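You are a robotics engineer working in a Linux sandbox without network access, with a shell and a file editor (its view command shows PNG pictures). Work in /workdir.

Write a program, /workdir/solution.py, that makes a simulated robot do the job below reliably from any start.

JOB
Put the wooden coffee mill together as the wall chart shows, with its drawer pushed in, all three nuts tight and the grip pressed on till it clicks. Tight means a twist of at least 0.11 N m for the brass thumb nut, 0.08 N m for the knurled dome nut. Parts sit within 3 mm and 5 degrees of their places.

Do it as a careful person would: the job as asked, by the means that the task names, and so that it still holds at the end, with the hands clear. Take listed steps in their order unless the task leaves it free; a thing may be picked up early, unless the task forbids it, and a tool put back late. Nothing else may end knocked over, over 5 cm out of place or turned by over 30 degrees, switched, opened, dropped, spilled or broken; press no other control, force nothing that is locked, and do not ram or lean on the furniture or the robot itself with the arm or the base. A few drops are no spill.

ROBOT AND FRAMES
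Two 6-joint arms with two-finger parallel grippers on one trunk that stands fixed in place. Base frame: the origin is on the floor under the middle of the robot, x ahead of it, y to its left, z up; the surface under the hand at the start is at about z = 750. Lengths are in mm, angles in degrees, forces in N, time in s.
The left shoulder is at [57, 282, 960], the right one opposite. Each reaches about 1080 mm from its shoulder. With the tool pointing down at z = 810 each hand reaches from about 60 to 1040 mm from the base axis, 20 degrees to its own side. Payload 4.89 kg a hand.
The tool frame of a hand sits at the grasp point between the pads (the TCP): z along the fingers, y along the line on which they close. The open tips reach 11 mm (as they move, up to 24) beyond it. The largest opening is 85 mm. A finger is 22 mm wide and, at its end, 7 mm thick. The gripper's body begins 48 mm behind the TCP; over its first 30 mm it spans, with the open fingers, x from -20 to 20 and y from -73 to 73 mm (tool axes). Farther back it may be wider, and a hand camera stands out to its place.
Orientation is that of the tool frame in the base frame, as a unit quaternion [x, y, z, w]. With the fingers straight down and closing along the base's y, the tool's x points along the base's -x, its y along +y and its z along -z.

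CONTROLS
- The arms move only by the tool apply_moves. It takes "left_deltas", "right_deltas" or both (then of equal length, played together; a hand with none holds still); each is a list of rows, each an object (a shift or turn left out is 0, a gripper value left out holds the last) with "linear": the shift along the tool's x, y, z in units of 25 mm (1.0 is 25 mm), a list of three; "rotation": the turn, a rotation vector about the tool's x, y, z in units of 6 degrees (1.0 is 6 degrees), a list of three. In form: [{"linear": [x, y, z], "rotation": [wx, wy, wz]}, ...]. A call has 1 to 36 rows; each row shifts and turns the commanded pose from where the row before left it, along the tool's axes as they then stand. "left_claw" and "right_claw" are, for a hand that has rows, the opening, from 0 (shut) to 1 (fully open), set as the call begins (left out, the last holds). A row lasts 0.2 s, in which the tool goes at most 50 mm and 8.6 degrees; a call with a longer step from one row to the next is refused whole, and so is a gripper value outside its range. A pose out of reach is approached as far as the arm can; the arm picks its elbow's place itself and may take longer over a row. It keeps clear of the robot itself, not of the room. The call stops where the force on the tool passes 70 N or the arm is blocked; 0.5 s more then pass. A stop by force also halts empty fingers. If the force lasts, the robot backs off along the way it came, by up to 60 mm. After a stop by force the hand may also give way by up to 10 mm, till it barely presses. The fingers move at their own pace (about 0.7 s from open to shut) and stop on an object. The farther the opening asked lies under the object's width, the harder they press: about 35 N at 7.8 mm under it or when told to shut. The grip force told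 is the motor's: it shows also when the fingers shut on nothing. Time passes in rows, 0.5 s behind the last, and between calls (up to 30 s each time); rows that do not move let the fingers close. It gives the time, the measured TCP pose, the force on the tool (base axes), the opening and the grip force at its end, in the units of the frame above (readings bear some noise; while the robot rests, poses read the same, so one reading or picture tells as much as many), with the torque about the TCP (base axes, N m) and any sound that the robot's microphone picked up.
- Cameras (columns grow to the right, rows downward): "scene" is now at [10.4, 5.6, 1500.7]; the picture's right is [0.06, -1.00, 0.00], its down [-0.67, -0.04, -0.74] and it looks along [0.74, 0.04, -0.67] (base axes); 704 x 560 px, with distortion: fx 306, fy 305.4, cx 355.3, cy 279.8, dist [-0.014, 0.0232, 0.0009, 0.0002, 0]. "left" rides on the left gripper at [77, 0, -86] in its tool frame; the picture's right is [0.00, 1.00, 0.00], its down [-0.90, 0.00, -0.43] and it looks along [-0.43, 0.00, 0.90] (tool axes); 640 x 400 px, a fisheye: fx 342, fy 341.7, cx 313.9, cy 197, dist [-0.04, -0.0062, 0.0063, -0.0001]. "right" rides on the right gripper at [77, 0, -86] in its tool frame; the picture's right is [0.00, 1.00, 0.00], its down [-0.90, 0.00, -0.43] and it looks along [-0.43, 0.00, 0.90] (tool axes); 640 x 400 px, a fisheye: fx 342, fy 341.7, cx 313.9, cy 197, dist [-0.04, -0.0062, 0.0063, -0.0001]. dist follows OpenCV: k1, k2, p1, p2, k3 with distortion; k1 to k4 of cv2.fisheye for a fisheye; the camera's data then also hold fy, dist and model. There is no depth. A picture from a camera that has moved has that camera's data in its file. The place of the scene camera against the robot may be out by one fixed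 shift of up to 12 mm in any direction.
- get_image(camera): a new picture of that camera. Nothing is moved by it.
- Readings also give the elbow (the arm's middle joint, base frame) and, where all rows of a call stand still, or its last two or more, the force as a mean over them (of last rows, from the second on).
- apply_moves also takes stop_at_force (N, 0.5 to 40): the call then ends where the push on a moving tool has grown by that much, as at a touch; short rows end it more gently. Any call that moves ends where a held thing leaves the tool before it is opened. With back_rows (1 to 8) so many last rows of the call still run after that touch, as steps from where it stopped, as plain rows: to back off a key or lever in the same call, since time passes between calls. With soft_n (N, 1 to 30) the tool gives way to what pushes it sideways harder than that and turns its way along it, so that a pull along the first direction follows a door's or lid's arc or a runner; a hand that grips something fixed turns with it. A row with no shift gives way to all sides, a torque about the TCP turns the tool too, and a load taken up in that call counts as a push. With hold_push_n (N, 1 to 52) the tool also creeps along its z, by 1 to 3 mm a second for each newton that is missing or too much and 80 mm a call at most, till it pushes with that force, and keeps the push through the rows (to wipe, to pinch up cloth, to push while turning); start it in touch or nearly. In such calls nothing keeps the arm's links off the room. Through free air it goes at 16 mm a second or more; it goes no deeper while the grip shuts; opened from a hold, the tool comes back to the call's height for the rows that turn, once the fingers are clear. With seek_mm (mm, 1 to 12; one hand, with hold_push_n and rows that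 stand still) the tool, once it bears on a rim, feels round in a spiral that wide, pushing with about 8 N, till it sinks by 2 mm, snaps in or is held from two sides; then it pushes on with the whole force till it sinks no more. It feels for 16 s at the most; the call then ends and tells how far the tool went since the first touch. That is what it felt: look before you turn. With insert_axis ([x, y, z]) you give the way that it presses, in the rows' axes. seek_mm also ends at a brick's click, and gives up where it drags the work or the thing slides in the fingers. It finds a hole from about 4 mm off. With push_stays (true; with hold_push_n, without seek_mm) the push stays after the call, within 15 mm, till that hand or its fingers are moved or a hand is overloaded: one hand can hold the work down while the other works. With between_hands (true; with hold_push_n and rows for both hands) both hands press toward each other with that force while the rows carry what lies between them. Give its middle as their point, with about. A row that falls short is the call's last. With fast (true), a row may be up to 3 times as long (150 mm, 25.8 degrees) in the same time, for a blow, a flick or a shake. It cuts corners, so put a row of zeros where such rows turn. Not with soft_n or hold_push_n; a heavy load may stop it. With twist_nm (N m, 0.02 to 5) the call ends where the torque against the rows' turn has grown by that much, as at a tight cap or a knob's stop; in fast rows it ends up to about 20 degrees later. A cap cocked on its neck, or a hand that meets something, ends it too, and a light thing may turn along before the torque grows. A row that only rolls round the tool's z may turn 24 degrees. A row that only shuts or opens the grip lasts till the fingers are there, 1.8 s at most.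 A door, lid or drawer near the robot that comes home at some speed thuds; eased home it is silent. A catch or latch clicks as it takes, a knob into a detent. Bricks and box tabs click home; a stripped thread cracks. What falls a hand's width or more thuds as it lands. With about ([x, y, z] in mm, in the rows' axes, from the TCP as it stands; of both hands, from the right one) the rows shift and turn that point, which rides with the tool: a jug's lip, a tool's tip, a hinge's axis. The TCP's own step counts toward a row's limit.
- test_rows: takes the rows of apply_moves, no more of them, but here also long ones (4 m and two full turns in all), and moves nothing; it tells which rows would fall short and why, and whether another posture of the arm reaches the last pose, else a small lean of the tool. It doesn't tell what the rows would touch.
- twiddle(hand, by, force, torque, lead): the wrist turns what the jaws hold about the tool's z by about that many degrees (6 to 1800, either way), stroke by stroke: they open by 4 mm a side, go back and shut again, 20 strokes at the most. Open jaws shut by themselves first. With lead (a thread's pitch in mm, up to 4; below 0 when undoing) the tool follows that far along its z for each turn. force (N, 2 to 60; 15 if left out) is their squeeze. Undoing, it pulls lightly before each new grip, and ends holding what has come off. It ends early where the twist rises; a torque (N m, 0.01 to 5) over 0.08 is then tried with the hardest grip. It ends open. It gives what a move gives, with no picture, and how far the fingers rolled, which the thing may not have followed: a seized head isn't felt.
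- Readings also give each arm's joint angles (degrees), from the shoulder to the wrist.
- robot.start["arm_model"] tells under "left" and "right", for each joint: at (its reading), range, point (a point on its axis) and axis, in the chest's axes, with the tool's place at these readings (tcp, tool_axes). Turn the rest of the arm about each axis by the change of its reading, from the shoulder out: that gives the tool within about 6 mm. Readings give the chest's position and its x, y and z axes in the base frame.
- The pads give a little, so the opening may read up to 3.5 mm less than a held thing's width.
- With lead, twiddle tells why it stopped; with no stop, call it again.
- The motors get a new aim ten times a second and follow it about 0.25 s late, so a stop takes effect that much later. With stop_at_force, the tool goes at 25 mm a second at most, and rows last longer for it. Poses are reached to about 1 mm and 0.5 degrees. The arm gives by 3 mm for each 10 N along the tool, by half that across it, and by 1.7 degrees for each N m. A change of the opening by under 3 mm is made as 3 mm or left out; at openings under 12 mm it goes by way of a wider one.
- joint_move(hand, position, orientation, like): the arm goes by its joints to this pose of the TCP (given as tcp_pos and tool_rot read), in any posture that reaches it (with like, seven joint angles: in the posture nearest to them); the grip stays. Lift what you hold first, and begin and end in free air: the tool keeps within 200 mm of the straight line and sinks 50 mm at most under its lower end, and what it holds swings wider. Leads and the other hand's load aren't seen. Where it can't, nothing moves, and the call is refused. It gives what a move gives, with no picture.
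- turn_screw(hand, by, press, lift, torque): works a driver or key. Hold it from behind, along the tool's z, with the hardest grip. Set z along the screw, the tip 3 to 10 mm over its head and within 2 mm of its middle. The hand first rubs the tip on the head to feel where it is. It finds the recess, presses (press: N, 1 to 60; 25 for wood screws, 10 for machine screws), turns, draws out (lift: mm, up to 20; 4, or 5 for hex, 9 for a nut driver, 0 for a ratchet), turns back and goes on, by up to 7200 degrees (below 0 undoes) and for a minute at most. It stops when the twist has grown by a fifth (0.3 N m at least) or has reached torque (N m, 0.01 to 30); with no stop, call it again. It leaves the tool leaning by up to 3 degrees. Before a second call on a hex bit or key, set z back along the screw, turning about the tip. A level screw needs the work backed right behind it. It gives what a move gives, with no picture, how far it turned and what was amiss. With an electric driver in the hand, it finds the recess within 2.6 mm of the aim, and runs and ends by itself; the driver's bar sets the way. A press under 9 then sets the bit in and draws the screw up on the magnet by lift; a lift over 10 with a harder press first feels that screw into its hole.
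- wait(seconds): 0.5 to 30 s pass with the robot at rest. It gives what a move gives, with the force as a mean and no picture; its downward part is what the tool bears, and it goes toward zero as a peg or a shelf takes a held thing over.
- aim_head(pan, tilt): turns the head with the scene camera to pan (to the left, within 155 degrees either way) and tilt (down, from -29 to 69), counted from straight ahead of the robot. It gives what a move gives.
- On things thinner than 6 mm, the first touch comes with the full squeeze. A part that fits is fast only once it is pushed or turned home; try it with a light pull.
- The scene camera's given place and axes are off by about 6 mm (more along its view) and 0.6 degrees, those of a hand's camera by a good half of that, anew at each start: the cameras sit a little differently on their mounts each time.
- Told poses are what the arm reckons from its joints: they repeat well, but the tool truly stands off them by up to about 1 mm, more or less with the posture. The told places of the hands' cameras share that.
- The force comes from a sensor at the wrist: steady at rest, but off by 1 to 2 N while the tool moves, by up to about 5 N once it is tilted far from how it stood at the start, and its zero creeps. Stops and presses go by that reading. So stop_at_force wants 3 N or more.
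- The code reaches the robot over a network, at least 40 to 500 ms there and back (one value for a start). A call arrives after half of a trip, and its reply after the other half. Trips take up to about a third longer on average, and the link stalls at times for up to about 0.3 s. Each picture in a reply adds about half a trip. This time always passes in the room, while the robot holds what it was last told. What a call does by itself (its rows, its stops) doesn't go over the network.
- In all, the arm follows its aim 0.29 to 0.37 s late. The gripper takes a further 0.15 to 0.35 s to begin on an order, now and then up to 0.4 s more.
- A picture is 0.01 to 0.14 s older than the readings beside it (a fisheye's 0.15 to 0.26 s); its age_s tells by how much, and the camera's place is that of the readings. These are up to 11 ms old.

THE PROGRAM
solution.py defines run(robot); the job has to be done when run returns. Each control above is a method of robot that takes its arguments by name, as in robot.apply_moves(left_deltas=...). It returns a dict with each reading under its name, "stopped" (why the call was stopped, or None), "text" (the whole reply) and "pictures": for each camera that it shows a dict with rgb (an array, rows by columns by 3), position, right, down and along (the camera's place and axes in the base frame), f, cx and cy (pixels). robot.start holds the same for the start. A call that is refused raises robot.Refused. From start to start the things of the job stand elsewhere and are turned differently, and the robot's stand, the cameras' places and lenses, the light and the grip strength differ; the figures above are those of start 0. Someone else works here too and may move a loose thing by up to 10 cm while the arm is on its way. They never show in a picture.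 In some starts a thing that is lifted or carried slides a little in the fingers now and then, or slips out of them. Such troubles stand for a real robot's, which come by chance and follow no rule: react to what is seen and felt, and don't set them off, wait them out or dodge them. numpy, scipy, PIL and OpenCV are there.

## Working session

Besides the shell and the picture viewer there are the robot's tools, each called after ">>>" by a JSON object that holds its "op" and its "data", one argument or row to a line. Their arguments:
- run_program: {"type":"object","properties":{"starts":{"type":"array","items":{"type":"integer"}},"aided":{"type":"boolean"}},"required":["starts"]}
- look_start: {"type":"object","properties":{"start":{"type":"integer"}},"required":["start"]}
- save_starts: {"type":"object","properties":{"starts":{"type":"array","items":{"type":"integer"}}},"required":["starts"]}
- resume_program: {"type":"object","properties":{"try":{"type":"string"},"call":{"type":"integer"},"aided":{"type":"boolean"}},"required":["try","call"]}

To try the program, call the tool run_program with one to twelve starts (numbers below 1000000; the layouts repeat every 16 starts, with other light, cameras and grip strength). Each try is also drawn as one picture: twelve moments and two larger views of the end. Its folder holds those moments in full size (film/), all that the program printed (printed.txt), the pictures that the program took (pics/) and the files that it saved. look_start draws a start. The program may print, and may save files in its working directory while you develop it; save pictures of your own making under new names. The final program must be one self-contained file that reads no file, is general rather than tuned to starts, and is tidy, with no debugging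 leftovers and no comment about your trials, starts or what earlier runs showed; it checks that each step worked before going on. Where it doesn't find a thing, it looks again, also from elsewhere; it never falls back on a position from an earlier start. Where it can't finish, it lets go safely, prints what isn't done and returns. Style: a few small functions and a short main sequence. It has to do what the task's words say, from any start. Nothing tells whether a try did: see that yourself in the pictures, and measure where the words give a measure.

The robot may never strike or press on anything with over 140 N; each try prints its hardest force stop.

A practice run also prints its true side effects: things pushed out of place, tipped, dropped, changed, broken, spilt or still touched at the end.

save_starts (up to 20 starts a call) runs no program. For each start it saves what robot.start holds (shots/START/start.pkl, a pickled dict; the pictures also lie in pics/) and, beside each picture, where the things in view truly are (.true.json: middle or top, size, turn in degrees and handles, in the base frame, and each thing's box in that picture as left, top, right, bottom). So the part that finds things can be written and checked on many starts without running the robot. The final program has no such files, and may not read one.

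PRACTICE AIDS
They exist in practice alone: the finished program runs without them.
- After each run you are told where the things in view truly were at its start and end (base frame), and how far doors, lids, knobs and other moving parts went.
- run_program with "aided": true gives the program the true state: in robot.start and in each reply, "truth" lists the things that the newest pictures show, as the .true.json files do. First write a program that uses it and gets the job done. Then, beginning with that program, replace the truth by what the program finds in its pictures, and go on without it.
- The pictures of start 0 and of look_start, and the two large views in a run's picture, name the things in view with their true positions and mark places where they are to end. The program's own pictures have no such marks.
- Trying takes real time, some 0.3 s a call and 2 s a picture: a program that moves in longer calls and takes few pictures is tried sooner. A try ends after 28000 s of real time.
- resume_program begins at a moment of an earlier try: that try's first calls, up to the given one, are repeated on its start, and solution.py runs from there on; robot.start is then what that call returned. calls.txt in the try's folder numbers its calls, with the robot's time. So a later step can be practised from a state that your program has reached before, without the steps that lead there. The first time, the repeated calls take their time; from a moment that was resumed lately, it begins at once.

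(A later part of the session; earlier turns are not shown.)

```bash
cd /workdir/dev; cat p6_bench.py p7_plan.py
```

```text
# ---------------------------------------------------------------- what stands where

SURE, LIKELY = .4, .25


class Bench:
    """The hands and all that is known of the table. Fitted parts go with the mill."""

    def __init__(self, robot):
        self.hands = self.left, self.right = Hand(robot, 'left'), Hand(robot, 'right')
        self.mill, self.parts = Part('body', BODY, WOOD, twins=[0]), mill_parts()
        self.trays, self.stands, self.bumps, self.first_views, self.middle = [], [], [], [], None

    def things(self, *but):
        """The (shape, pose)s of the mill and of the parts that are not in a hand."""
        found = [(part, part.pose if part.fitted is None else self.mill.pose @ part.fitted)
                 for part in (self.mill, *self.parts)]
        return [(part.shape, T) for part, T in found if T is not None and part not in but]

    def on_tray(self, points):
        inside = np.zeros(len(points), bool)
        for shape, T in self.trays:
            inside |= (abs(carry(inv(T), points)[:, :2]) < shape.hull.max(0)[:2]).all(1)
        return inside

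    def known_ground(self, points):
        """Which points lie on, between or before the trays, where no stray things stand."""
        (left, _), (right, _) = corners = [(carry(T, shape.hull), T) for shape, T in self.trays]
        far = np.where(points[..., 1] > left[:, 1].min(), left[:, 0].max(), right[:, 0].max())
        front = min(left[:, 0].min(), right[:, 0].min())
        within = (points[..., 1] < left[:, 1].max()) & (points[..., 1] > right[:, 1].min()) & (points[..., 0] < far)
        return within | (points[..., 0] < front - 10)

    def laid_out(self, points):
        """Which points lie where the parts are laid out: on the trays, or on the table before the mill."""
        ahead = points[:, 0] - self.middle[0, 3]
        return self.on_tray(points) | self.known_ground(points) & (ahead < -65) & (ahead > -240) & (abs(points[:, 1] - self.middle[1, 3]) < 290)

    def cells(self, centre, half, step):
        """Points on the ground round a centre."""
        points = grid(span(half, step), span(half, step), [TABLE]) + [*centre[:2], 0]
        points[self.on_tray(points), 2] = TRAY
        return points

    def nearer_hand(self, T):
        return self.left if T[1, 3] > self.mill.pose[1, 3] else self.right

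    def other(self, hand):
        return self.right if hand is self.left else self.left

    def parking(self, hand):
        """Where a hand waits out of the way, with its camera on the mill."""
        return shift(*self.mill.pose[:3, 3]) @ turn(z=-55 * hand.outward) @ shift(-260, 0, 230) @ tool(0, 38)

    def find_mill(self, views, centre, half, yaws=span(30, 7.5), others=()):
        rests = [turn(z=yaw) for yaw in yaws]
        T, score = search(self.mill, views, grid(span(half, 5), span(half, 5), [TABLE]) + [*centre[:2], 0], others, rests)[0]
        if score > LIKELY:
            self.mill.pose = T
        return score > LIKELY

    def refit_mill(self, view, others):
        """The mill's pose in a view, where it was or pushed a little way from there, and a score from 0 to 1."""
        def fit_from(guess):
            T, score = fit(BODY, guess, [view], [3, 3, 0, 0, 0, 3], others=others)
            return T, score * min(1, len(view.outline(BODY, T, others)[0]) / 30)

        T, score = fit_from(self.mill.pose)
        if score < .55:
            pushed = fit_from(best_place(BODY, self.mill.pose, [view], 24, span(8, 2), others))
            if pushed[1] > score + .1:
                return pushed
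        return T, score

    def check_mill(self, hand, view):
        """Corrects the mill's pose by a view of this hand; tells whether it stood where it was thought to."""
        load = [(hand.load.shape, hand.pose @ hand.held)] if hand.load else []
        was, others = self.mill.pose, self.things(self.mill) + load
        T, score = self.refit_mill(view, others)
        if score < SURE:
            second = self.other(hand).look()
            T, score = self.refit_mill(second, others)
            T = was if norm((T - was)[:3, 3]) < 4 else T
        if score >= SURE:
            self.mill.pose = T
        elif not self.find_mill([view, second], was[:3, 3], 130, heading(was[:3, 0]) + span(45, 7.5), load):
            raise Mishap('the mill is not where it was')
        return norm((self.mill.pose - was)[:3, 3]) < 6

    def find(self, part, views, cells, need, lies=None, hunches=()):
        """Looks for a loose part, passing over look-alikes that have been there from the beginning."""
        rests = part.resting(part.lies[:lies], {0, part.stand})
        for T, score in search(part, views, cells, self.things(part), rests, hunches):
            if score > need and score - self.fixture(part, T) > need:
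                part.pose = T
                return True
        return False

    def fixture(self, part, T):
        """How well a pose away from where the parts were laid out fits the first views, too."""
        if self.laid_out(carry(T, [part.shape.middle]))[0]:
            return 0.
        return judge(part, T, self.first_views, {view: view.painted(part.paint) for view in self.first_views}, [])[1]

    def free_spot(self, hand, part):
        """A bare place before the tray on this hand's side, well away from other things."""
        shape, T = self.trays[hand is self.right]
        spots = grid(span(40, 20), span(80, 20), [TABLE]) + [carry(T, shape.hull)[:, 0].min() - 100, T[1, 3] + 60 * hand.outward, 0]
        patches = spots[:, None] + grid(span(40, 5), span(40, 5), [0])
        bare = np.fmax.reduce([view.pick(view.painted(BARE), patches) for view in self.first_views])
        room = np.min([norm(spots - carry(T, shape.middle), axis=1) - shape.radius for shape, T in self.things(part)], 0)
        merit = 20 * (bare > .3).mean(1) + np.minimum(room, 80) / 20 - norm(spots - spots.mean(0), axis=1) / 200
        return shift(*spots[merit.argmax()])

# ---------------------------------------------------------------- choosing how to hold a part

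TOO_HARD = 60


def opening(part):
    return min(OPEN, part.width + 9)


def hand_points(part):
    """Points on those faces of the hand that can point down, as it opens and shuts on a part."""
    inner, outer, tip = part.width / 2, opening(part) / 2, fingertip(part.width)
    boxes = [([-11, inner, tip - 20], [11, outer + 7.5, tip], 4), ([-13, inner, tip - 40], [13, outer + 14, tip - 18], 6),
             ([-20, inner, -60], [20, outer + 34, tip - 38], 7), ([-20, 0, -78], [20, min(73, outer + 45), -48], 6),
             ([-42, 0, -160], [42, 45, -78], 14), ([20, 0, -120], [100, 22, -76], 8), ([-60, 0, -300], [60, 70, -160], 35)]
    found = []
    for lo, hi, step in boxes:
        points = grid(*[np.linspace(a, b, int((b - a) / step) + 2) for a, b in zip(lo, hi)])
        found.append(points[(points[:, 0] == lo[0]) | (points[:, 0] == hi[0]) | (points[:, 2] == hi[2])])
    return np.vstack(found + [points * [1, -1, 1] for points in found])


def relief(things, corner):
    """How high the things stand, on a millimetre grid that begins at the corner."""
    heights = np.full((700, 700), TABLE, np.float32)
    hulls = [carry(T, piece.hull) for shape, T in things for piece in shape.pieces]
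    for hull in sorted(hulls, key=lambda hull: hull[:, 2].max()):
        cv2.fillConvexPoly(heights, cv2.convexHull((hull[:, :2] - corner).round().astype(np.int32)), hull[:, 2].max())
    return heights


def strange_ground(bench, corner):
    """A relief that stands in for the stray things beside and behind the trays."""
    unknown = ~bench.known_ground(grid(np.arange(700), np.arange(700)) + corner).reshape(700, 700).T
    return cv2.erode(unknown.astype(np.uint8), np.ones((21, 21))) * (TABLE + 100)


def sunk(points, poses, layers, corner):
    """How deep the points lie in each of the reliefs, at each of the poses."""
    placed = points @ poses[:, :3, :3].transpose(0, 2, 1) + poses[:, None, :3, 3]
    cell = np.clip(placed[..., :2] - corner + .5, 0, 699).astype(int) @ [1, 700]
    return np.array([(layer.ravel()[cell] - placed[..., 2]).max(1) for layer in layers])


def hindrance(bench, hand, part, poses):
    """What speaks against coming straight down to each of the tool poses with this part."""
    flat = poses.reshape(-1, 4, 4)
    yaw, leaning = wrap(heading(flat[:, :3, 1].T) - 90), np.degrees(np.arccos(np.clip(-flat[:, 2, 2], -1, 1)))
    cost = leaning / 25 + np.maximum(leaning - 45, 0) / 8 + abs(yaw + 45 * hand.outward) / 200 + 30 * flat[:, 2, 1] ** 2
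    stretch, gaze = hand.stretch(shift(z=70) @ flat), flat[:, 2, :3] @ hand.mount[:3, 2]
    cost += 100 * np.maximum(stretch - .95, 0) + 12 * np.maximum(gaze + .45, 0)
    room = norm((flat @ shift(z=-242) - bench.parking(bench.other(hand)) @ shift(z=-100))[:, :3, 3], axis=1)
    cost[(stretch > .99) | (room < 210) | (abs(yaw) > 140) | (leaning > 68) | (abs(flat[:, 2, 1]) > .52)] = np.inf
    corner, points = flat[0, :2, 3] - 350, hand_points(part)
    heights = relief(bench.things(part) + bench.trays + bench.stands + bench.bumps, corner)
    layers = [cv2.dilate(heights, cv2.getStructuringElement(cv2.MORPH_ELLIPSE, (2 * wide + 1,) * 2)) + up
              for wide, up in ((1, .5), (2, 1), (4, 1.5), (8, 2.5))] + [strange_ground(bench, corner)]
    possible = np.flatnonzero(np.isfinite(cost))
    for some in np.array_split(possible, len(possible) // 100 + 1):
        cost[some] += [200, 10, 3, 1, 8] @ np.clip(sunk(points, flat[some], layers, corner) / 1.5, 0, 1)
    return cost.reshape(poses.shape[:-2])


def holds(part):
    """Tool poses in a part's frame that grasp it, and how poor a grasp each one is."""
    (low, high), tip = part.band, fingertip(part.width)
    yaws, tilts = (0, 180)[:1 + (len(part.twins) < 2)], (0, 15, -15, 25, -25, 35, -35, 45, -45, 60, -60, 90, -90, 135, -135)
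    found, cost = [], []
    depths = np.arange(-4, (high - low) / 2 + 6, 1.2)
    for (x, y, drawback), yaw, tilt, aside, deep in product(part.spots, yaws, tilts, (0, -6, 6), depths):
        hold = shift(x, y, (low + high) / 2) @ tool(yaw, tilt) @ shift(aside, 0, deep - tip)
        touch = carry(inv(hold), grid([x], [y], np.linspace(low, high, 20)))
        overlap = (high - low) * np.clip(np.minimum(11 - abs(touch[:, 0]), tip - touch[:, 2]) / 6, 0, 1).mean()
        if overlap > .7:
            found.append(hold)
            cost.append(10 / overlap + abs(aside) / 4 + deep / 30 + drawback)
    return np.array(found), np.array(cost)


def level(part):
    """A part's pose; a round one is spun about its axis till its y axis is level."""
    T = part.pose
    return shift(*T[:3, 3]) @ turn(z=heading(T[:3, 2]) * (1 < lean(T) < 179)) @ turn(y=lean(T)) if part.round else T


def put_costs(bench, hand, part, targets, grips):
    """What speaks against setting a part down at each of the targets in each of the grips; upright is best."""
    return hindrance(bench, hand, part, targets[:, None] @ grips) + lean(targets)[:, None] / 8


def plan_grasp(bench, hand, part, targets):
    """The best tool pose to take a part in, so that it can be set down at one of the targets, and its cost."""
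    grips, cost = holds(part)
    picks = level(part) @ part.twins[:, None] @ grips
    cost = cost + hindrance(bench, hand, part, picks) + (2 - picks[..., :3, 1] @ hand.aim[:3, 1]) / 4
    usable = np.flatnonzero(cost.min(0) < TOO_HARD)
    if not len(usable):
        return None, np.inf
    puts = put_costs(bench, hand, part, np.array(targets), grips[usable])
    picks, cost = picks[:, usable], cost[:, usable] + puts.min(0)
    return picks.reshape(-1, 4, 4)[cost.argmin()], cost.min()
```

```bash
cd /workdir/dev; cat p8_moves.py p9_job.py
```

```text
# ---------------------------------------------------------------- moving parts about


def travel(bench, hand, goal, gap=None, land=True):
    """Takes an empty hand up, across above everything on the way and, with land, down to the goal."""
    route = np.linspace(hand.aim[:2, 3], goal[:2, 3], 20)
    clear = 12 + max([TABLE + 50] + [carry(T, shape.hull)[:, 2].max() for shape, T in bench.things()
                                     if norm(route - carry(T, shape.middle)[:2], axis=1).min() < shape.radius + 90])
    lowest = np.vstack([grid([-11, 11], [0], [24]), grid([-42, 100], [0], [-76])])
    up, over = (hand.within_reach(shift(z=max(0, clear - carry(T, lowest)[:, 2].min())) @ T) for T in (hand.aim, goal))
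    for leg, claw in [(up, None), (over, gap)] + [(goal, None)] * land:
        if claw is not None or not np.allclose(leg, hand.aim, atol=.02):
            if not hand.move(*map(hand.within_reach, between(hand.aim, leg, 35)[:-1]), leg, gap=claw):
                raise Mishap(f'the {hand.side} hand did not get to its place')


def bring(bench, hand, goal, land=True):
    """Carries the load across, no higher than need be, so that it never has far to fall."""
    path, corner = np.array([hand.aim, *between(hand.aim, goal, 10)]), (hand.aim + goal)[:2, 3] / 2 - 350
    heights = cv2.dilate(relief(bench.things() + bench.stands, corner).clip(RIM), np.ones((51, 51))) + 22
    points = np.vstack([hand_points(hand.load), carry(hand.held, hand.load.shape.hull)])
    safe = path[:, 2, 3] + sunk(points, path, [heights, strange_ground(bench, corner)], corner).max(0)
    way = [hand.within_reach(shift(z=safe[max(0, k - 3):k + 4].max() - path[k, 2, 3]) @ path[k])
           for k in [*range(0, len(path) - 1, 3), len(path) - 1]]
    if not hand.move(*way, *[goal] * land, pace=32):
        raise Mishap(f'the {hand.side} hand did not get to its place')


def park(bench, hand):
    if norm((bench.parking(hand) - hand.aim)[:3, 3]) > 20:
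        travel(bench, hand, bench.parking(hand), OPEN)


def on_seat(bench, hand, part):
    """Tells whether a part shows on or over its seat, and counts it as fitted if it is down."""
    view, shape = hand.look(), part.shape
    bench.check_mill(hand, view)
    seat, others = bench.mill.pose @ part.seat, bench.things(part)
    T, _ = best_shift(shape, seat, [view], np.outer(np.arange(part.snug + 4), Z), 1, others)
    part.pose, score = fit(shape, T, [view], [1, 1, 2, 3, 3, 0 if part.round else 5], others=others)
    core = carry(part.pose, shape.core)
    hidden = np.any([other.hides(carry(inv(T), core), carry(inv(T), view.eye)) for other, T in others], 0)
    there = not hidden.all() and score * paint_share(view, view.painted(part.paint), core[~hidden]) > .17
    height = (carry(part.pose, shape.hull) - carry(seat, shape.hull))[:, 2].max()
    part.fitted = part.seat if there and height < max(part.proud + 6, .7 * part.snug) else None
    return there


def take(bench, hand, part, targets):
    """Picks a part up so that it can be set down at one of the targets; tells whether there is a way to."""
    for looks in range(4):
        grasp, cost = plan_grasp(bench, hand, part, targets)
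        if cost > TOO_HARD:
            return False
        top = carry(part.pose, part.shape.hull)[:, 2].max() - carry(grasp, [0, 0, fingertip(part.width)])[2]
        hover = shift(z=top + 28) @ grasp
        if looks == 3 or looks and norm((hover - hand.aim)[:3, 3]) < 15 and norm(rotvec(inv(hover) @ hand.aim)) < 32:
            break
        park(bench, bench.other(hand))
        travel(bench, hand, hover, opening(part))
        cells, on_mill = bench.cells(carry(part.pose, part.shape.middle), 8, 1.5), part.pose[2, 3] > TABLE + 48
        if not (on_seat(bench, hand, part) if on_mill else bench.find(part, [hand.look()], cells, LIKELY, hunches=[part.pose])):
            raise Mishap(f'the {part.name} is not where it was')
    hand.move(shift(z=top + 12) @ grasp, pace=15)
    if not hand.move(grasp, pace=4, stop_at_force=5) and hand.pose[2, 3] > grasp[2, 3] + 1.5:
        bench.bumps.append((mirrored(finger_boxes(hand.gap)[:1]), hand.pose))
        raise Mishap(f'the fingers met something beside the {part.name}')
    hand.fingers(0)
    if abs(hand.gap - part.width) > 3.5:
        raise Mishap(f'the fingers did not get the {part.name}')
    hand.load, hand.held = part, inv(hand.pose) @ level(part)
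    part.pose, part.fitted, bench.bumps = None, None, []
    if not hand.move(shift(z=20) @ hand.aim, pace=5, stop_at_force=7):
        release(hand, 0)
        raise Mishap(f'the {part.name} is stuck')
    return True


def between_pads(hand, T):
    """Tells whether the pads would still bear on the load, were it in the pose T."""
    part = hand.load
    touch = carry(inv(hand.pose) @ T, [[x, y, z] for x, y, _ in part.spots for z in np.linspace(*part.band, 5)])
    return ((abs(touch[:, 0]) < 14) & (touch[:, 2] < fingertip(part.width) + 3)).any()


def check_load(hand, view):
    """Corrects the load's pose in the hand by a view; tells whether it has stayed put, rather than sagged or swung."""
    shape, T, give = hand.load.shape, hand.pose @ hand.held, [1, .5, 1, .3, 1, .3]
    near, score = fit(shape, T, [view], give, hand.pose)
    sags, pads = np.outer(np.arange(-16, -2), Z), hand.pose @ shift(z=15)
    far = max((best_shift(shape, nudge(T, [0, 0, 0, 0, a, 0], pads), [view], sags, 1) for a in span(8, 4)),
              key=lambda one: one[1])[0]
    far, far_score = fit(shape, far, [view], give, hand.pose)
    sag = carry(near, shape.middle)[2] - carry(far, shape.middle)[2]
    slid = far_score > score + .09 and sag > 2 and between_pads(hand, far)
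    hand.held = inv(hand.pose) @ (far if slid else near)
    return not slid


def headroom(bench, part, T):
    """How far above the pose T a part has to be to clear all that is under it."""
    corner = T[:2, 3] - 350
    under = relief([(part.shape, T)], corner) > TABLE
    return relief(bench.things(part), corner)[under].max() - carry(T, part.shape.hull)[:, 2].min()


def handiest(bench, hand, targets):
    """The index of the target at which the load is best set down."""
    cost = put_costs(bench, hand, hand.load, targets, inv(hand.held)[None])
    if cost.min() > 4 * TOO_HARD:
        raise Mishap(f'the {hand.load.name} cannot be set down as it is held')
    return cost.argmin()


def line_up(bench, hand):
    """Brings the load just over its seat in steps, looking at it and at the mill; returns the tool pose that seats it."""
    part = hand.load
    for _ in range(4):
        seats = part.seat @ part.twins
        seat = seats[handiest(bench, hand, bench.mill.pose @ shift(z=part.proud) @ seats)]
        bring(bench, hand, bench.mill.pose @ seat @ inv(hand.held), land=False)
        for height in (headroom(bench, part, bench.mill.pose @ seat) + 10, part.snug + 6, part.snug + 2.5):
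            view = hand.look()
            if not check_load(hand, view) & bench.check_mill(hand, view):
                break
            goal = bench.mill.pose @ seat @ inv(hand.held)
            if not hand.move(shift(z=height) @ goal, pace=4, stop_at_force=6):
                break
        else:
            return goal
    raise Mishap(f'the {part.name} could not be lined up')


def probe(hand, goal, offsets, force):
    """Lowers the load at one offset from the goal after the other; yields how far above the goal it comes to rest."""
    above = hand.aim
    for x, y in offsets:
        if not np.allclose(hand.aim, shift(x, y) @ above):
            hand.move(shift(z=above[2, 3] - hand.aim[2, 3]) @ hand.aim, shift(x, y) @ above, pace=5)
        hand.move(shift(x, y, -9) @ goal, pace=1.5, stop_at_force=force)
        yield hand.pose[2, 3] - goal[2, 3]


def lower(hand, goal, force):
    """Lowers the load to the goal; where it catches, it is tried all round and at last felt in. Tells whether it is down."""
    if any(height < 5.5 for height in probe(hand, goal, [(0, 0), *all_round(1.2, 5), (0, 0)], force)):
        return True
    hand.move(hand.aim, hold_push_n=9, seek_mm=3, insert_axis=(-hand.aim[2, :3]).tolist())
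    return hand.pose[2, 3] < goal[2, 3] + 5.5 and check_load(hand, hand.look())


def find_thread(hand, goal, force):
    """A nut sinks only a little onto its thread, so it is first set down off centre for comparison."""
    heights = []
    for height in probe(hand, goal, [5 * goal[:2, 1], (0, 0), *all_round(1.7, 6), *all_round(3.2, 11)], force):
        if heights and height < np.median(heights) - .7:
            return True
        heights.append(height)
    return False


def release(hand, rise):
    hand.fingers(opening(hand.give_up_load()))
    if rise:
        hand.move(shift(z=rise) @ hand.aim, pace=15)


def rests_aside(bench, hand, part):
    return bench.free_spot(hand, part) @ (part.resting(part.asides)[:, None] @ part.twins).reshape(-1, 4, 4)


def put_aside(bench, hand):
    """Sets the load down on a free spot."""
    part = hand.load
    targets = rests_aside(bench, hand, part)
    target = targets[handiest(bench, hand, targets)]
    bring(bench, hand, shift(z=15) @ target @ inv(hand.held))
    check_load(hand, hand.look())
    hand.move(shift(z=-8) @ target @ inv(hand.held), pace=3, stop_at_force=4)
    release(hand, 35)
    part.pose, part.astray = target, False


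def move_aside(bench, part):
    """Moves a part to a free spot, with the nearer hand if that one can take it."""
    nearer = bench.nearer_hand(part.pose)
    for hand in (nearer, bench.other(nearer)):
        if take(bench, hand, part, rests_aside(bench, hand, part)):
            return put_aside(bench, hand)
    raise Mishap(f'there is no way to take the {part.name}')


def fetch(bench, part, targets):
    """Takes a part for one of the targets, by way of a free spot if it lies badly; returns the hand."""
    for _ in range(3):
        hand = bench.nearer_hand(part.pose)
        if not take(bench, hand, part, targets):
            move_aside(bench, part)
        elif part.astray and lean(hand.pose @ hand.held) > 1.5:
            put_aside(bench, hand)
        else:
            return hand
    raise Mishap(f'the {part.name} could not be turned the right way up')


def tour(bench, height):
    """Views of the trays and the table before them."""
    views = []
    for hand in bench.hands:
        park(bench, bench.other(hand))
        for x, y in ((-170, 110), (-50, 177)):
            travel(bench, hand, shift(x, y * hand.outward, height) @ bench.middle @ tool(0), OPEN)
            views.append(hand.look())
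    return views


def look_for(bench, part):
    """Searches round the place where a part was last, and then the whole table."""
    views, part.astray = [], True
    if part.pose is not None:
        last, hand = carry(part.pose, part.shape.middle), bench.nearer_hand(part.pose)
        park(bench, bench.other(hand))
        if part.snug and part.seat is not None and norm((bench.mill.pose @ part.seat - part.pose)[:2, 3]) < 15:
            travel(bench, hand, bench.mill.pose @ shift(*part.seat[:3, 3] + [0, 0, 70]) @ tool(0), OPEN, land=False)
            if on_seat(bench, hand, part):
                return
        for yaw in (-100, 0, 100):
            above = shift(*last[:2], TABLE + 170) @ tool(yaw * hand.outward) @ shift(-15)
            travel(bench, hand, hand.within_reach(above), OPEN, land=False)
            views.append(hand.look())
        cells = bench.cells(last, 130, 2.5)
        if bench.find(part, views, cells[bench.known_ground(cells)], SURE):
            return
    views, cells = views + tour(bench, 220), bench.cells(bench.middle[:3, 3] - [80, 0, 0], 340, 2.5)
    known = bench.known_ground(cells)
    if not any(bench.find(part, views, cells[where], LIKELY) for where in (known, ~known)):
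        raise Mishap(f'the {part.name} is nowhere to be seen')

# ---------------------------------------------------------------- the steps of the job


def survey(bench):
    """Finds the mill, the trays and the parts."""
    views = [hand.look() for hand in bench.hands]
    travel(bench, bench.left, shift(480, 330, 1050) @ tool(0))
    for x, y in ((600, 0), (500, -120), (680, 60)):
        travel(bench, bench.right, shift(x, y, 1050) @ tool(0))
        views.append(bench.right.look())
        if bench.find_mill(views, (770, 0), 300):
            break
    else:
        raise Mishap('the mill is nowhere to be seen')
    bench.middle = shift(*bench.mill.pose[:3, 3])
    for height in (175, 230):
        views = bench.first_views = tour(bench, height)
        bench.trays = [find_tray(views[1]), find_tray(views[3])]
        if None not in bench.trays:
            break
    else:
        raise Mishap('a tray is nowhere to be seen')
    bench.find_mill(views, bench.mill.pose[:3, 3], 40)
    cells = bench.cells(bench.middle[:3, 3] - [45, 0, 0], 290, 2.5)
    by_ease = sorted(bench.parts, key=lambda part: (part.paint is STEEL, -part.shape.radius if part.width > 25 else 0))
    for need, lies in ((SURE, 1), (LIKELY, None)):
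        for part in by_ease:
            if part.pose is None:
                bench.find(part, views, cells[bench.laid_out(cells)], need, lies)
    bench.stands = [(stand, part.pose) for stand, shape in ((SOCKET, SPINDLE), (RIBS, BRIDGE))
                    for part in bench.parts if part.shape is shape and part.pose is not None]


def workplace(bench):
    """Where the mill is best worked on: drawn out from between the trays."""
    left, right = (carry(T, shape.hull) for shape, T in bench.trays)
    x = min(bench.mill.pose[0, 3], min(left[:, 0].min(), right[:, 0].min()) - 22)
    place = shift(x, (left[:, 1].min() + right[:, 1].max()) / 2, TABLE)
    while max(hand.stretch(place @ shift(z=250) @ DOWN) for hand in bench.hands) > .95:
        place = shift(-10) @ place
    return place


def clear_lane(bench, part):
    """Moves a part off the table before the mill."""
    x, y, z = carry(inv(workplace(bench)), carry(part.pose, part.shape.middle))
    if x > -250 and abs(y) < 125 and not bench.on_tray(part.pose[None, :3, 3])[0]:
        move_aside(bench, part)


def draw_mill_out(bench, mill):
    """Slides the mill to the workplace by its top plate, one finger in the hole."""
    place = workplace(bench)
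    hand = min(bench.hands, key=lambda hand: hand.stretch(mill.pose @ shift(z=160) @ DOWN))
    hold = shift(-39.5, 0, 73 + fingertip(41)) @ tool(-90 * hand.outward)
    park(bench, bench.other(hand))
    for _ in range(3):
        travel(bench, hand, mill.pose @ shift(z=70) @ hold, 56)
        if bench.check_mill(hand, hand.look()):
            if norm((mill.pose - place)[:3, 3]) < 20:
                return
            hand.move(mill.pose @ shift(z=20) @ hold, pace=20)
            if not hand.move(mill.pose @ hold, pace=4, stop_at_force=6):
                raise Mishap('the fingers met something on the mill')
            hand.fingers(0)
            if abs(hand.gap - 40) < 5:
                hand.move(place @ hold, pace=10)
                moved = hand.pose @ inv(hold)
                mill.pose = shift(*moved[:2, 3], TABLE) @ turn(z=heading(moved[:3, 0]))
            hand.fingers(56)
    raise Mishap('the mill could not be drawn out')


def look_at_front(bench, hand):
    park(bench, bench.other(hand))
    travel(bench, hand, bench.mill.pose @ shift(-140, 0, 130) @ tool(0, 20))
    view = hand.look()
    bench.check_mill(hand, view)
    return view


def drawer_gap(bench, hand, drawer):
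    """How far the drawer stands out of the mill."""
    view = look_at_front(bench, hand)
    home, others = bench.mill.pose @ drawer.seat, [(BODY, bench.mill.pose)]
    T, _ = best_shift(DRAWER, home, [view], np.outer(np.arange(-120, 2), home[:3, 0]), 1, others)
    T, score = fit(DRAWER, T, [view], [3, 1, 1, 0, 2, 2], others=others)
    if score < LIKELY:
        drawer.pose, drawer.fitted = T, None
        raise Mishap('the drawer is not in the mill')
    drawer.fitted = inv(bench.mill.pose) @ T
    return (drawer.seat - drawer.fitted)[0, 3]


def carry_drawer_in(bench, drawer):
    """Carries the drawer half way into the mill, which the hand hides meanwhile; returns the hand.

    It fits closely, so its far end is set on the sill first and then laid against one wall, a corner ahead."""
    def far_end_at(x, y, z, yaw=0):
        return bench.mill.pose @ shift(x, y, z) @ turn(z=yaw) @ shift(-92.5) @ inv(hand.held)

    look_at_front(bench, bench.nearer_hand(drawer.pose))
    hand = fetch(bench, drawer, [bench.mill.pose @ shift(-106, 0, 12)])
    beside = np.clip((inv(bench.mill.pose) @ hand.pose @ hand.held)[1, 3], -150, 150)
    bring(bench, hand, far_end_at(-88, beside, 15), land=False)
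    bring(bench, hand, far_end_at(-88, 3, 15))
    check_load(hand, hand.look())
    for place in ((-57.5, 3, 15), (-57.5, 3, 11.6), (-54, 3, 12.1, 6), (-54, -1.2, 12.1, 6), (-47, -1.2, 12.1), (-44, 0, 13)):
        hand.move(far_end_at(*place), pace=3)
    for _ in range(4):
        hand.move(far_end_at(-2, 0, 13), pace=2, stop_at_force=3.5)
        if norm((hand.pose - far_end_at(-2, 0, 13))[:3, 3]) < 5:
            release(hand, 0)
            hand.move(shift(-25, 0, 50) @ hand.aim, pace=15)
            return hand
    hand.move(far_end_at(-88, 0, 13), pace=8)
    raise Mishap('the drawer caught on the mill')


def slide_drawer_in(bench, drawer):
    """Puts the drawer into the mill, if it is not there yet, and pushes it home with the fingertips.

    They rise as they push, to lift a front that has sagged."""
    def tips_at(x, z):
        return bench.mill.pose @ shift(x, 0, z) @ tool(0, 30) @ shift(z=-fingertip(0))

    hand = carry_drawer_in(bench, drawer) if drawer.fitted is None else bench.left
    for allowed in (1.8, 3, 3):
        gap = drawer_gap(bench, hand, drawer)
        if gap < allowed:
            return
        hand.move(tips_at(-104 - gap, 70), gap=0)
        hand.move(tips_at(-104 - gap, 19), pace=12)
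        hand.move(tips_at(-86.5, 29), pace=3, stop_at_force=4)
        hand.move(shift(-15, 0, 30) @ hand.aim, pace=15, gap=OPEN)
    raise Mishap('the drawer does not go home')


def set_on(bench, part, force=4):
    """Fetches a part and sets it on its seat; returns the hand, open round it."""
    hand = fetch(bench, part, bench.mill.pose @ shift(z=part.proud) @ part.seat @ part.twins)
    for _ in range(2):
        if (find_thread if part.pitch else lower)(hand, line_up(bench, hand), force):
            release(hand, 0)
            return hand
        hand.move(shift(z=15) @ hand.aim, pace=5)
    raise Mishap(f'the {part.name} does not go on')


def stack(bench, part):
    """Sets a part on, lifts the hand off and makes sure by a look that the part is down."""
    if part.fitted is None:
        hand = set_on(bench, part)
        rise = headroom(bench, part, bench.mill.pose @ part.seat) + part.shape.hull[:, 2].max() + 12
        hand.move(shift(z=rise) @ hand.aim, pace=15)
        if not on_seat(bench, hand, part) or part.fitted is None:
            raise Mishap(f'the {part.name} is not on its seat')


def over(bench, part, height, gap, yaw=0.):
    """The tool pose with the fingertips, that far apart, that high above a part's seat."""
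    return shift(*carry(bench.mill.pose @ part.seat, [0, 0, height + fingertip(gap)])) @ tool(yaw)


def touch_top(bench, hand, part, yaw=0.):
    """Sets the shut fingertips on a part; returns how far it stands above its seat."""
    top = over(bench, part, part.shape.hull[:, 2].max(), 0, yaw)
    travel(bench, hand, shift(z=22) @ top, 0)
    hand.move(shift(z=-7) @ top, pace=2, stop_at_force=4)
    return hand.pose[2, 3] - top[2, 3]


def turn_nut(bench, hand, nut, torque, rounds):
    """Turns a nut down its thread, by 1000 degrees a round; tells whether the twist has reached the torque."""
    travel(bench, hand, over(bench, nut, 36, nut.width), nut.width + 10)
    bench.check_mill(hand, hand.look())
    hand.move(over(bench, nut, 30, nut.width), pace=8)
    for _ in range(rounds):
        hand.move(over(bench, nut, 7.5, nut.width), pace=4, stop_at_force=5)
        report = hand.twiddle(by=1000, lead=nut.pitch, torque=torque)
        if 'hold nothing' in report:
            nut.pose = nut.fitted = None
            raise Mishap(f'the {nut.name} has come off')
        if 'torque asked' in report:
            return True
    return False


def check_nut(bench, hand, nut, tight):
    height = touch_top(bench, hand, nut)
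    hand.move(shift(z=25) @ hand.aim, pace=10)
    if height > 3 or not tight:
        raise Mishap(f'the {nut.name} does not go down tight')


def start_thumb_nut(bench, nut):
    """Runs a nut down to just above the bridge, which would tip if one end were tightened alone."""
    stack(bench, nut)
    turn_nut(bench, free_hand_at(bench, nut), nut, .15, 2)


def tighten_thumb_nut(bench, nut):
    stack(bench, nut)
    hand = free_hand_at(bench, nut)
    check_nut(bench, hand, nut, turn_nut(bench, hand, nut, .15, 4))


def free_hand_at(bench, part):
    """The hand on the side of a part's seat, with the other one out of its way."""
    hand = bench.nearer_hand(bench.mill.pose @ part.seat)
    park(bench, bench.other(hand))
    return hand


def screw_dome_nut_on(bench, nut):
    """The left hand stops the spindle from turning: it pinches the setting wheel towards the left thumb nut."""
    left, right = bench.hands
    pinch = shift(8, 22.3, 146) @ tool(0, 80) @ shift(z=-fingertip(74))
    stack(bench, nut)
    park(bench, left)
    travel(bench, right, over(bench, nut, 50, nut.width, 60), nut.width + 10)
    bench.check_mill(right, right.look())
    travel(bench, left, bench.mill.pose @ shift(-85) @ pinch, OPEN)
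    try:
        left.move(bench.mill.pose @ pinch, pace=5, stop_at_force=5)
        left.fingers(0)
        if abs(left.gap - 72) > 5:
            raise Mishap('the setting wheel could not be held')
        tight = turn_nut(bench, right, nut, .14, 5)
    finally:
        left.fingers(OPEN)
        left.move(bench.mill.pose @ shift(-85) @ pinch, pace=15)
    check_nut(bench, right, nut, tight)


def find_crank(bench, hand, crank):
    """Looks down on the crank, which turns freely with the spindle; returns its heading on the mill."""
    nut, grip = bench.parts[-2:]
    travel(bench, hand, bench.mill.pose @ shift(10, -40, 260) @ tool(90), OPEN)
    view = hand.look()
    bench.check_mill(hand, view)
    shape = Shape(*CRANK.pieces, Lathe(DOME_NUT.pieces[0].outline, shift(z=9)),
                  *[Lathe(GRIP.pieces[0].outline, shift(68, 0, 5.7))] * (grip.fitted is not None))
    hub, others = bench.mill.pose @ shift(z=crank.seat[2, 3]), bench.things(crank, nut, grip)
    T = max((best_shift(shape, hub @ turn(z=a), [view], np.zeros((1, 3)), 2, others) for a in range(-180, 180, 2)),
            key=lambda one: one[1])[0]
    T, score = fit(shape, T, [view], [1.5, 1.5, .5, 1, 1, 4], pivot=np.zeros(3), others=others)
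    if score < LIKELY:
        raise Mishap('the crank does not show on the mill')
    crank.fitted = inv(bench.mill.pose) @ T
    grip.seat = crank.fitted @ shift(68, 0, 8.7)
    return heading(crank.fitted[:3, 0])


def point_crank(bench):
    """Turns the spindle by the dome nut until the crank points to the right, as on the chart."""
    hand, (crank, nut) = bench.right, bench.parts[-3:-1]
    park(bench, bench.left)
    for allowed in (1.5, 1.5, 2, 3, 4):
        off = wrap(-90 - find_crank(bench, hand, crank))
        if abs(off) < allowed:
            return
        hand.move(over(bench, nut, 40, nut.width, 20 - off / 2), gap=nut.width + 10)
        hand.move(over(bench, nut, 4, nut.width, 20 - off / 2), pace=5, stop_at_force=5)
        hand.fingers(0)
        hand.move(over(bench, nut, 4, nut.width, 20 + off / 2), pace=4)
        hand.fingers(nut.width + 10)
    raise Mishap('the crank does not point to the right')


def press_grip_on(bench, grip):
    """Sets the grip on the crank's pin and presses on its top, harder and harder, till it snaps in."""
    def snapped():
        return 'snap' in bench.left.heard + bench.right.heard

    if grip.fitted is None:
        point_crank(bench)
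        bench.left.heard = bench.right.heard = ''
        set_on(bench, grip, 12)
    hand = free_hand_at(bench, grip)
    there = abs(touch_top(bench, hand, grip, 45)) < 4.5
    for push in (15, 22, 30, 40, 52):
        if there and not snapped():
            hand.move(*[hand.aim] * 10, hold_push_n=push)
    hand.move(shift(z=25) @ hand.aim, pace=10)
    grip.fitted = grip.seat if there and snapped() else None
    point_crank(bench)
    if grip.fitted is None:
        raise Mishap('the grip has not clicked on')


def free_hands(bench):
    """Sets down what a hand still holds, and lifts the hands off the work."""
    for hand in bench.hands:
        if hand.load:
            travel(bench, bench.other(hand), bench.other(hand).home)
            put_aside(bench, hand)
        elif hand.gap < 60:
            hand.fingers(hand.gap + 9)


def persist(bench, step, part):
    """Does a step, trying again after a mishap."""
    for tries in range(8):
        try:
            if tries:
                free_hands(bench)
            if part is not bench.mill and part.fitted is None and (tries or part.pose is None):
                look_for(bench, part)
            return step(bench, part)
        except Mishap as mishap:
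            print('Mishap:', mishap)
    raise Mishap(f'giving up on the {part.name}')


def run(robot):
    bench = Bench(robot)
    drawer, spindle, ring, hopper, bridge, left_nut, right_nut, spacer, wheel, crank, dome_nut, grip = bench.parts
    steps = [*[(clear_lane, part) for part in bench.parts], (draw_mill_out, bench.mill), (slide_drawer_in, drawer),
             (stack, spindle), (stack, ring), (stack, hopper), (stack, bridge),
             (start_thumb_nut, left_nut), (start_thumb_nut, right_nut),
             (tighten_thumb_nut, right_nut), (tighten_thumb_nut, left_nut),
             (stack, spacer), (stack, wheel), (stack, crank), (screw_dome_nut_on, dome_nut),
             (press_grip_on, grip), (slide_drawer_in, drawer)]
    try:
        survey(bench)
        for step, part in steps:
            persist(bench, step, part)
        print('The coffee mill is put together.')
    except (Mishap, robot.Refused) as trouble:
        print('Not done:', trouble)
    with suppress(Mishap, robot.Refused):
        free_hands(bench)
        for hand in bench.hands:
            travel(bench, hand, hand.home, OPEN)
```

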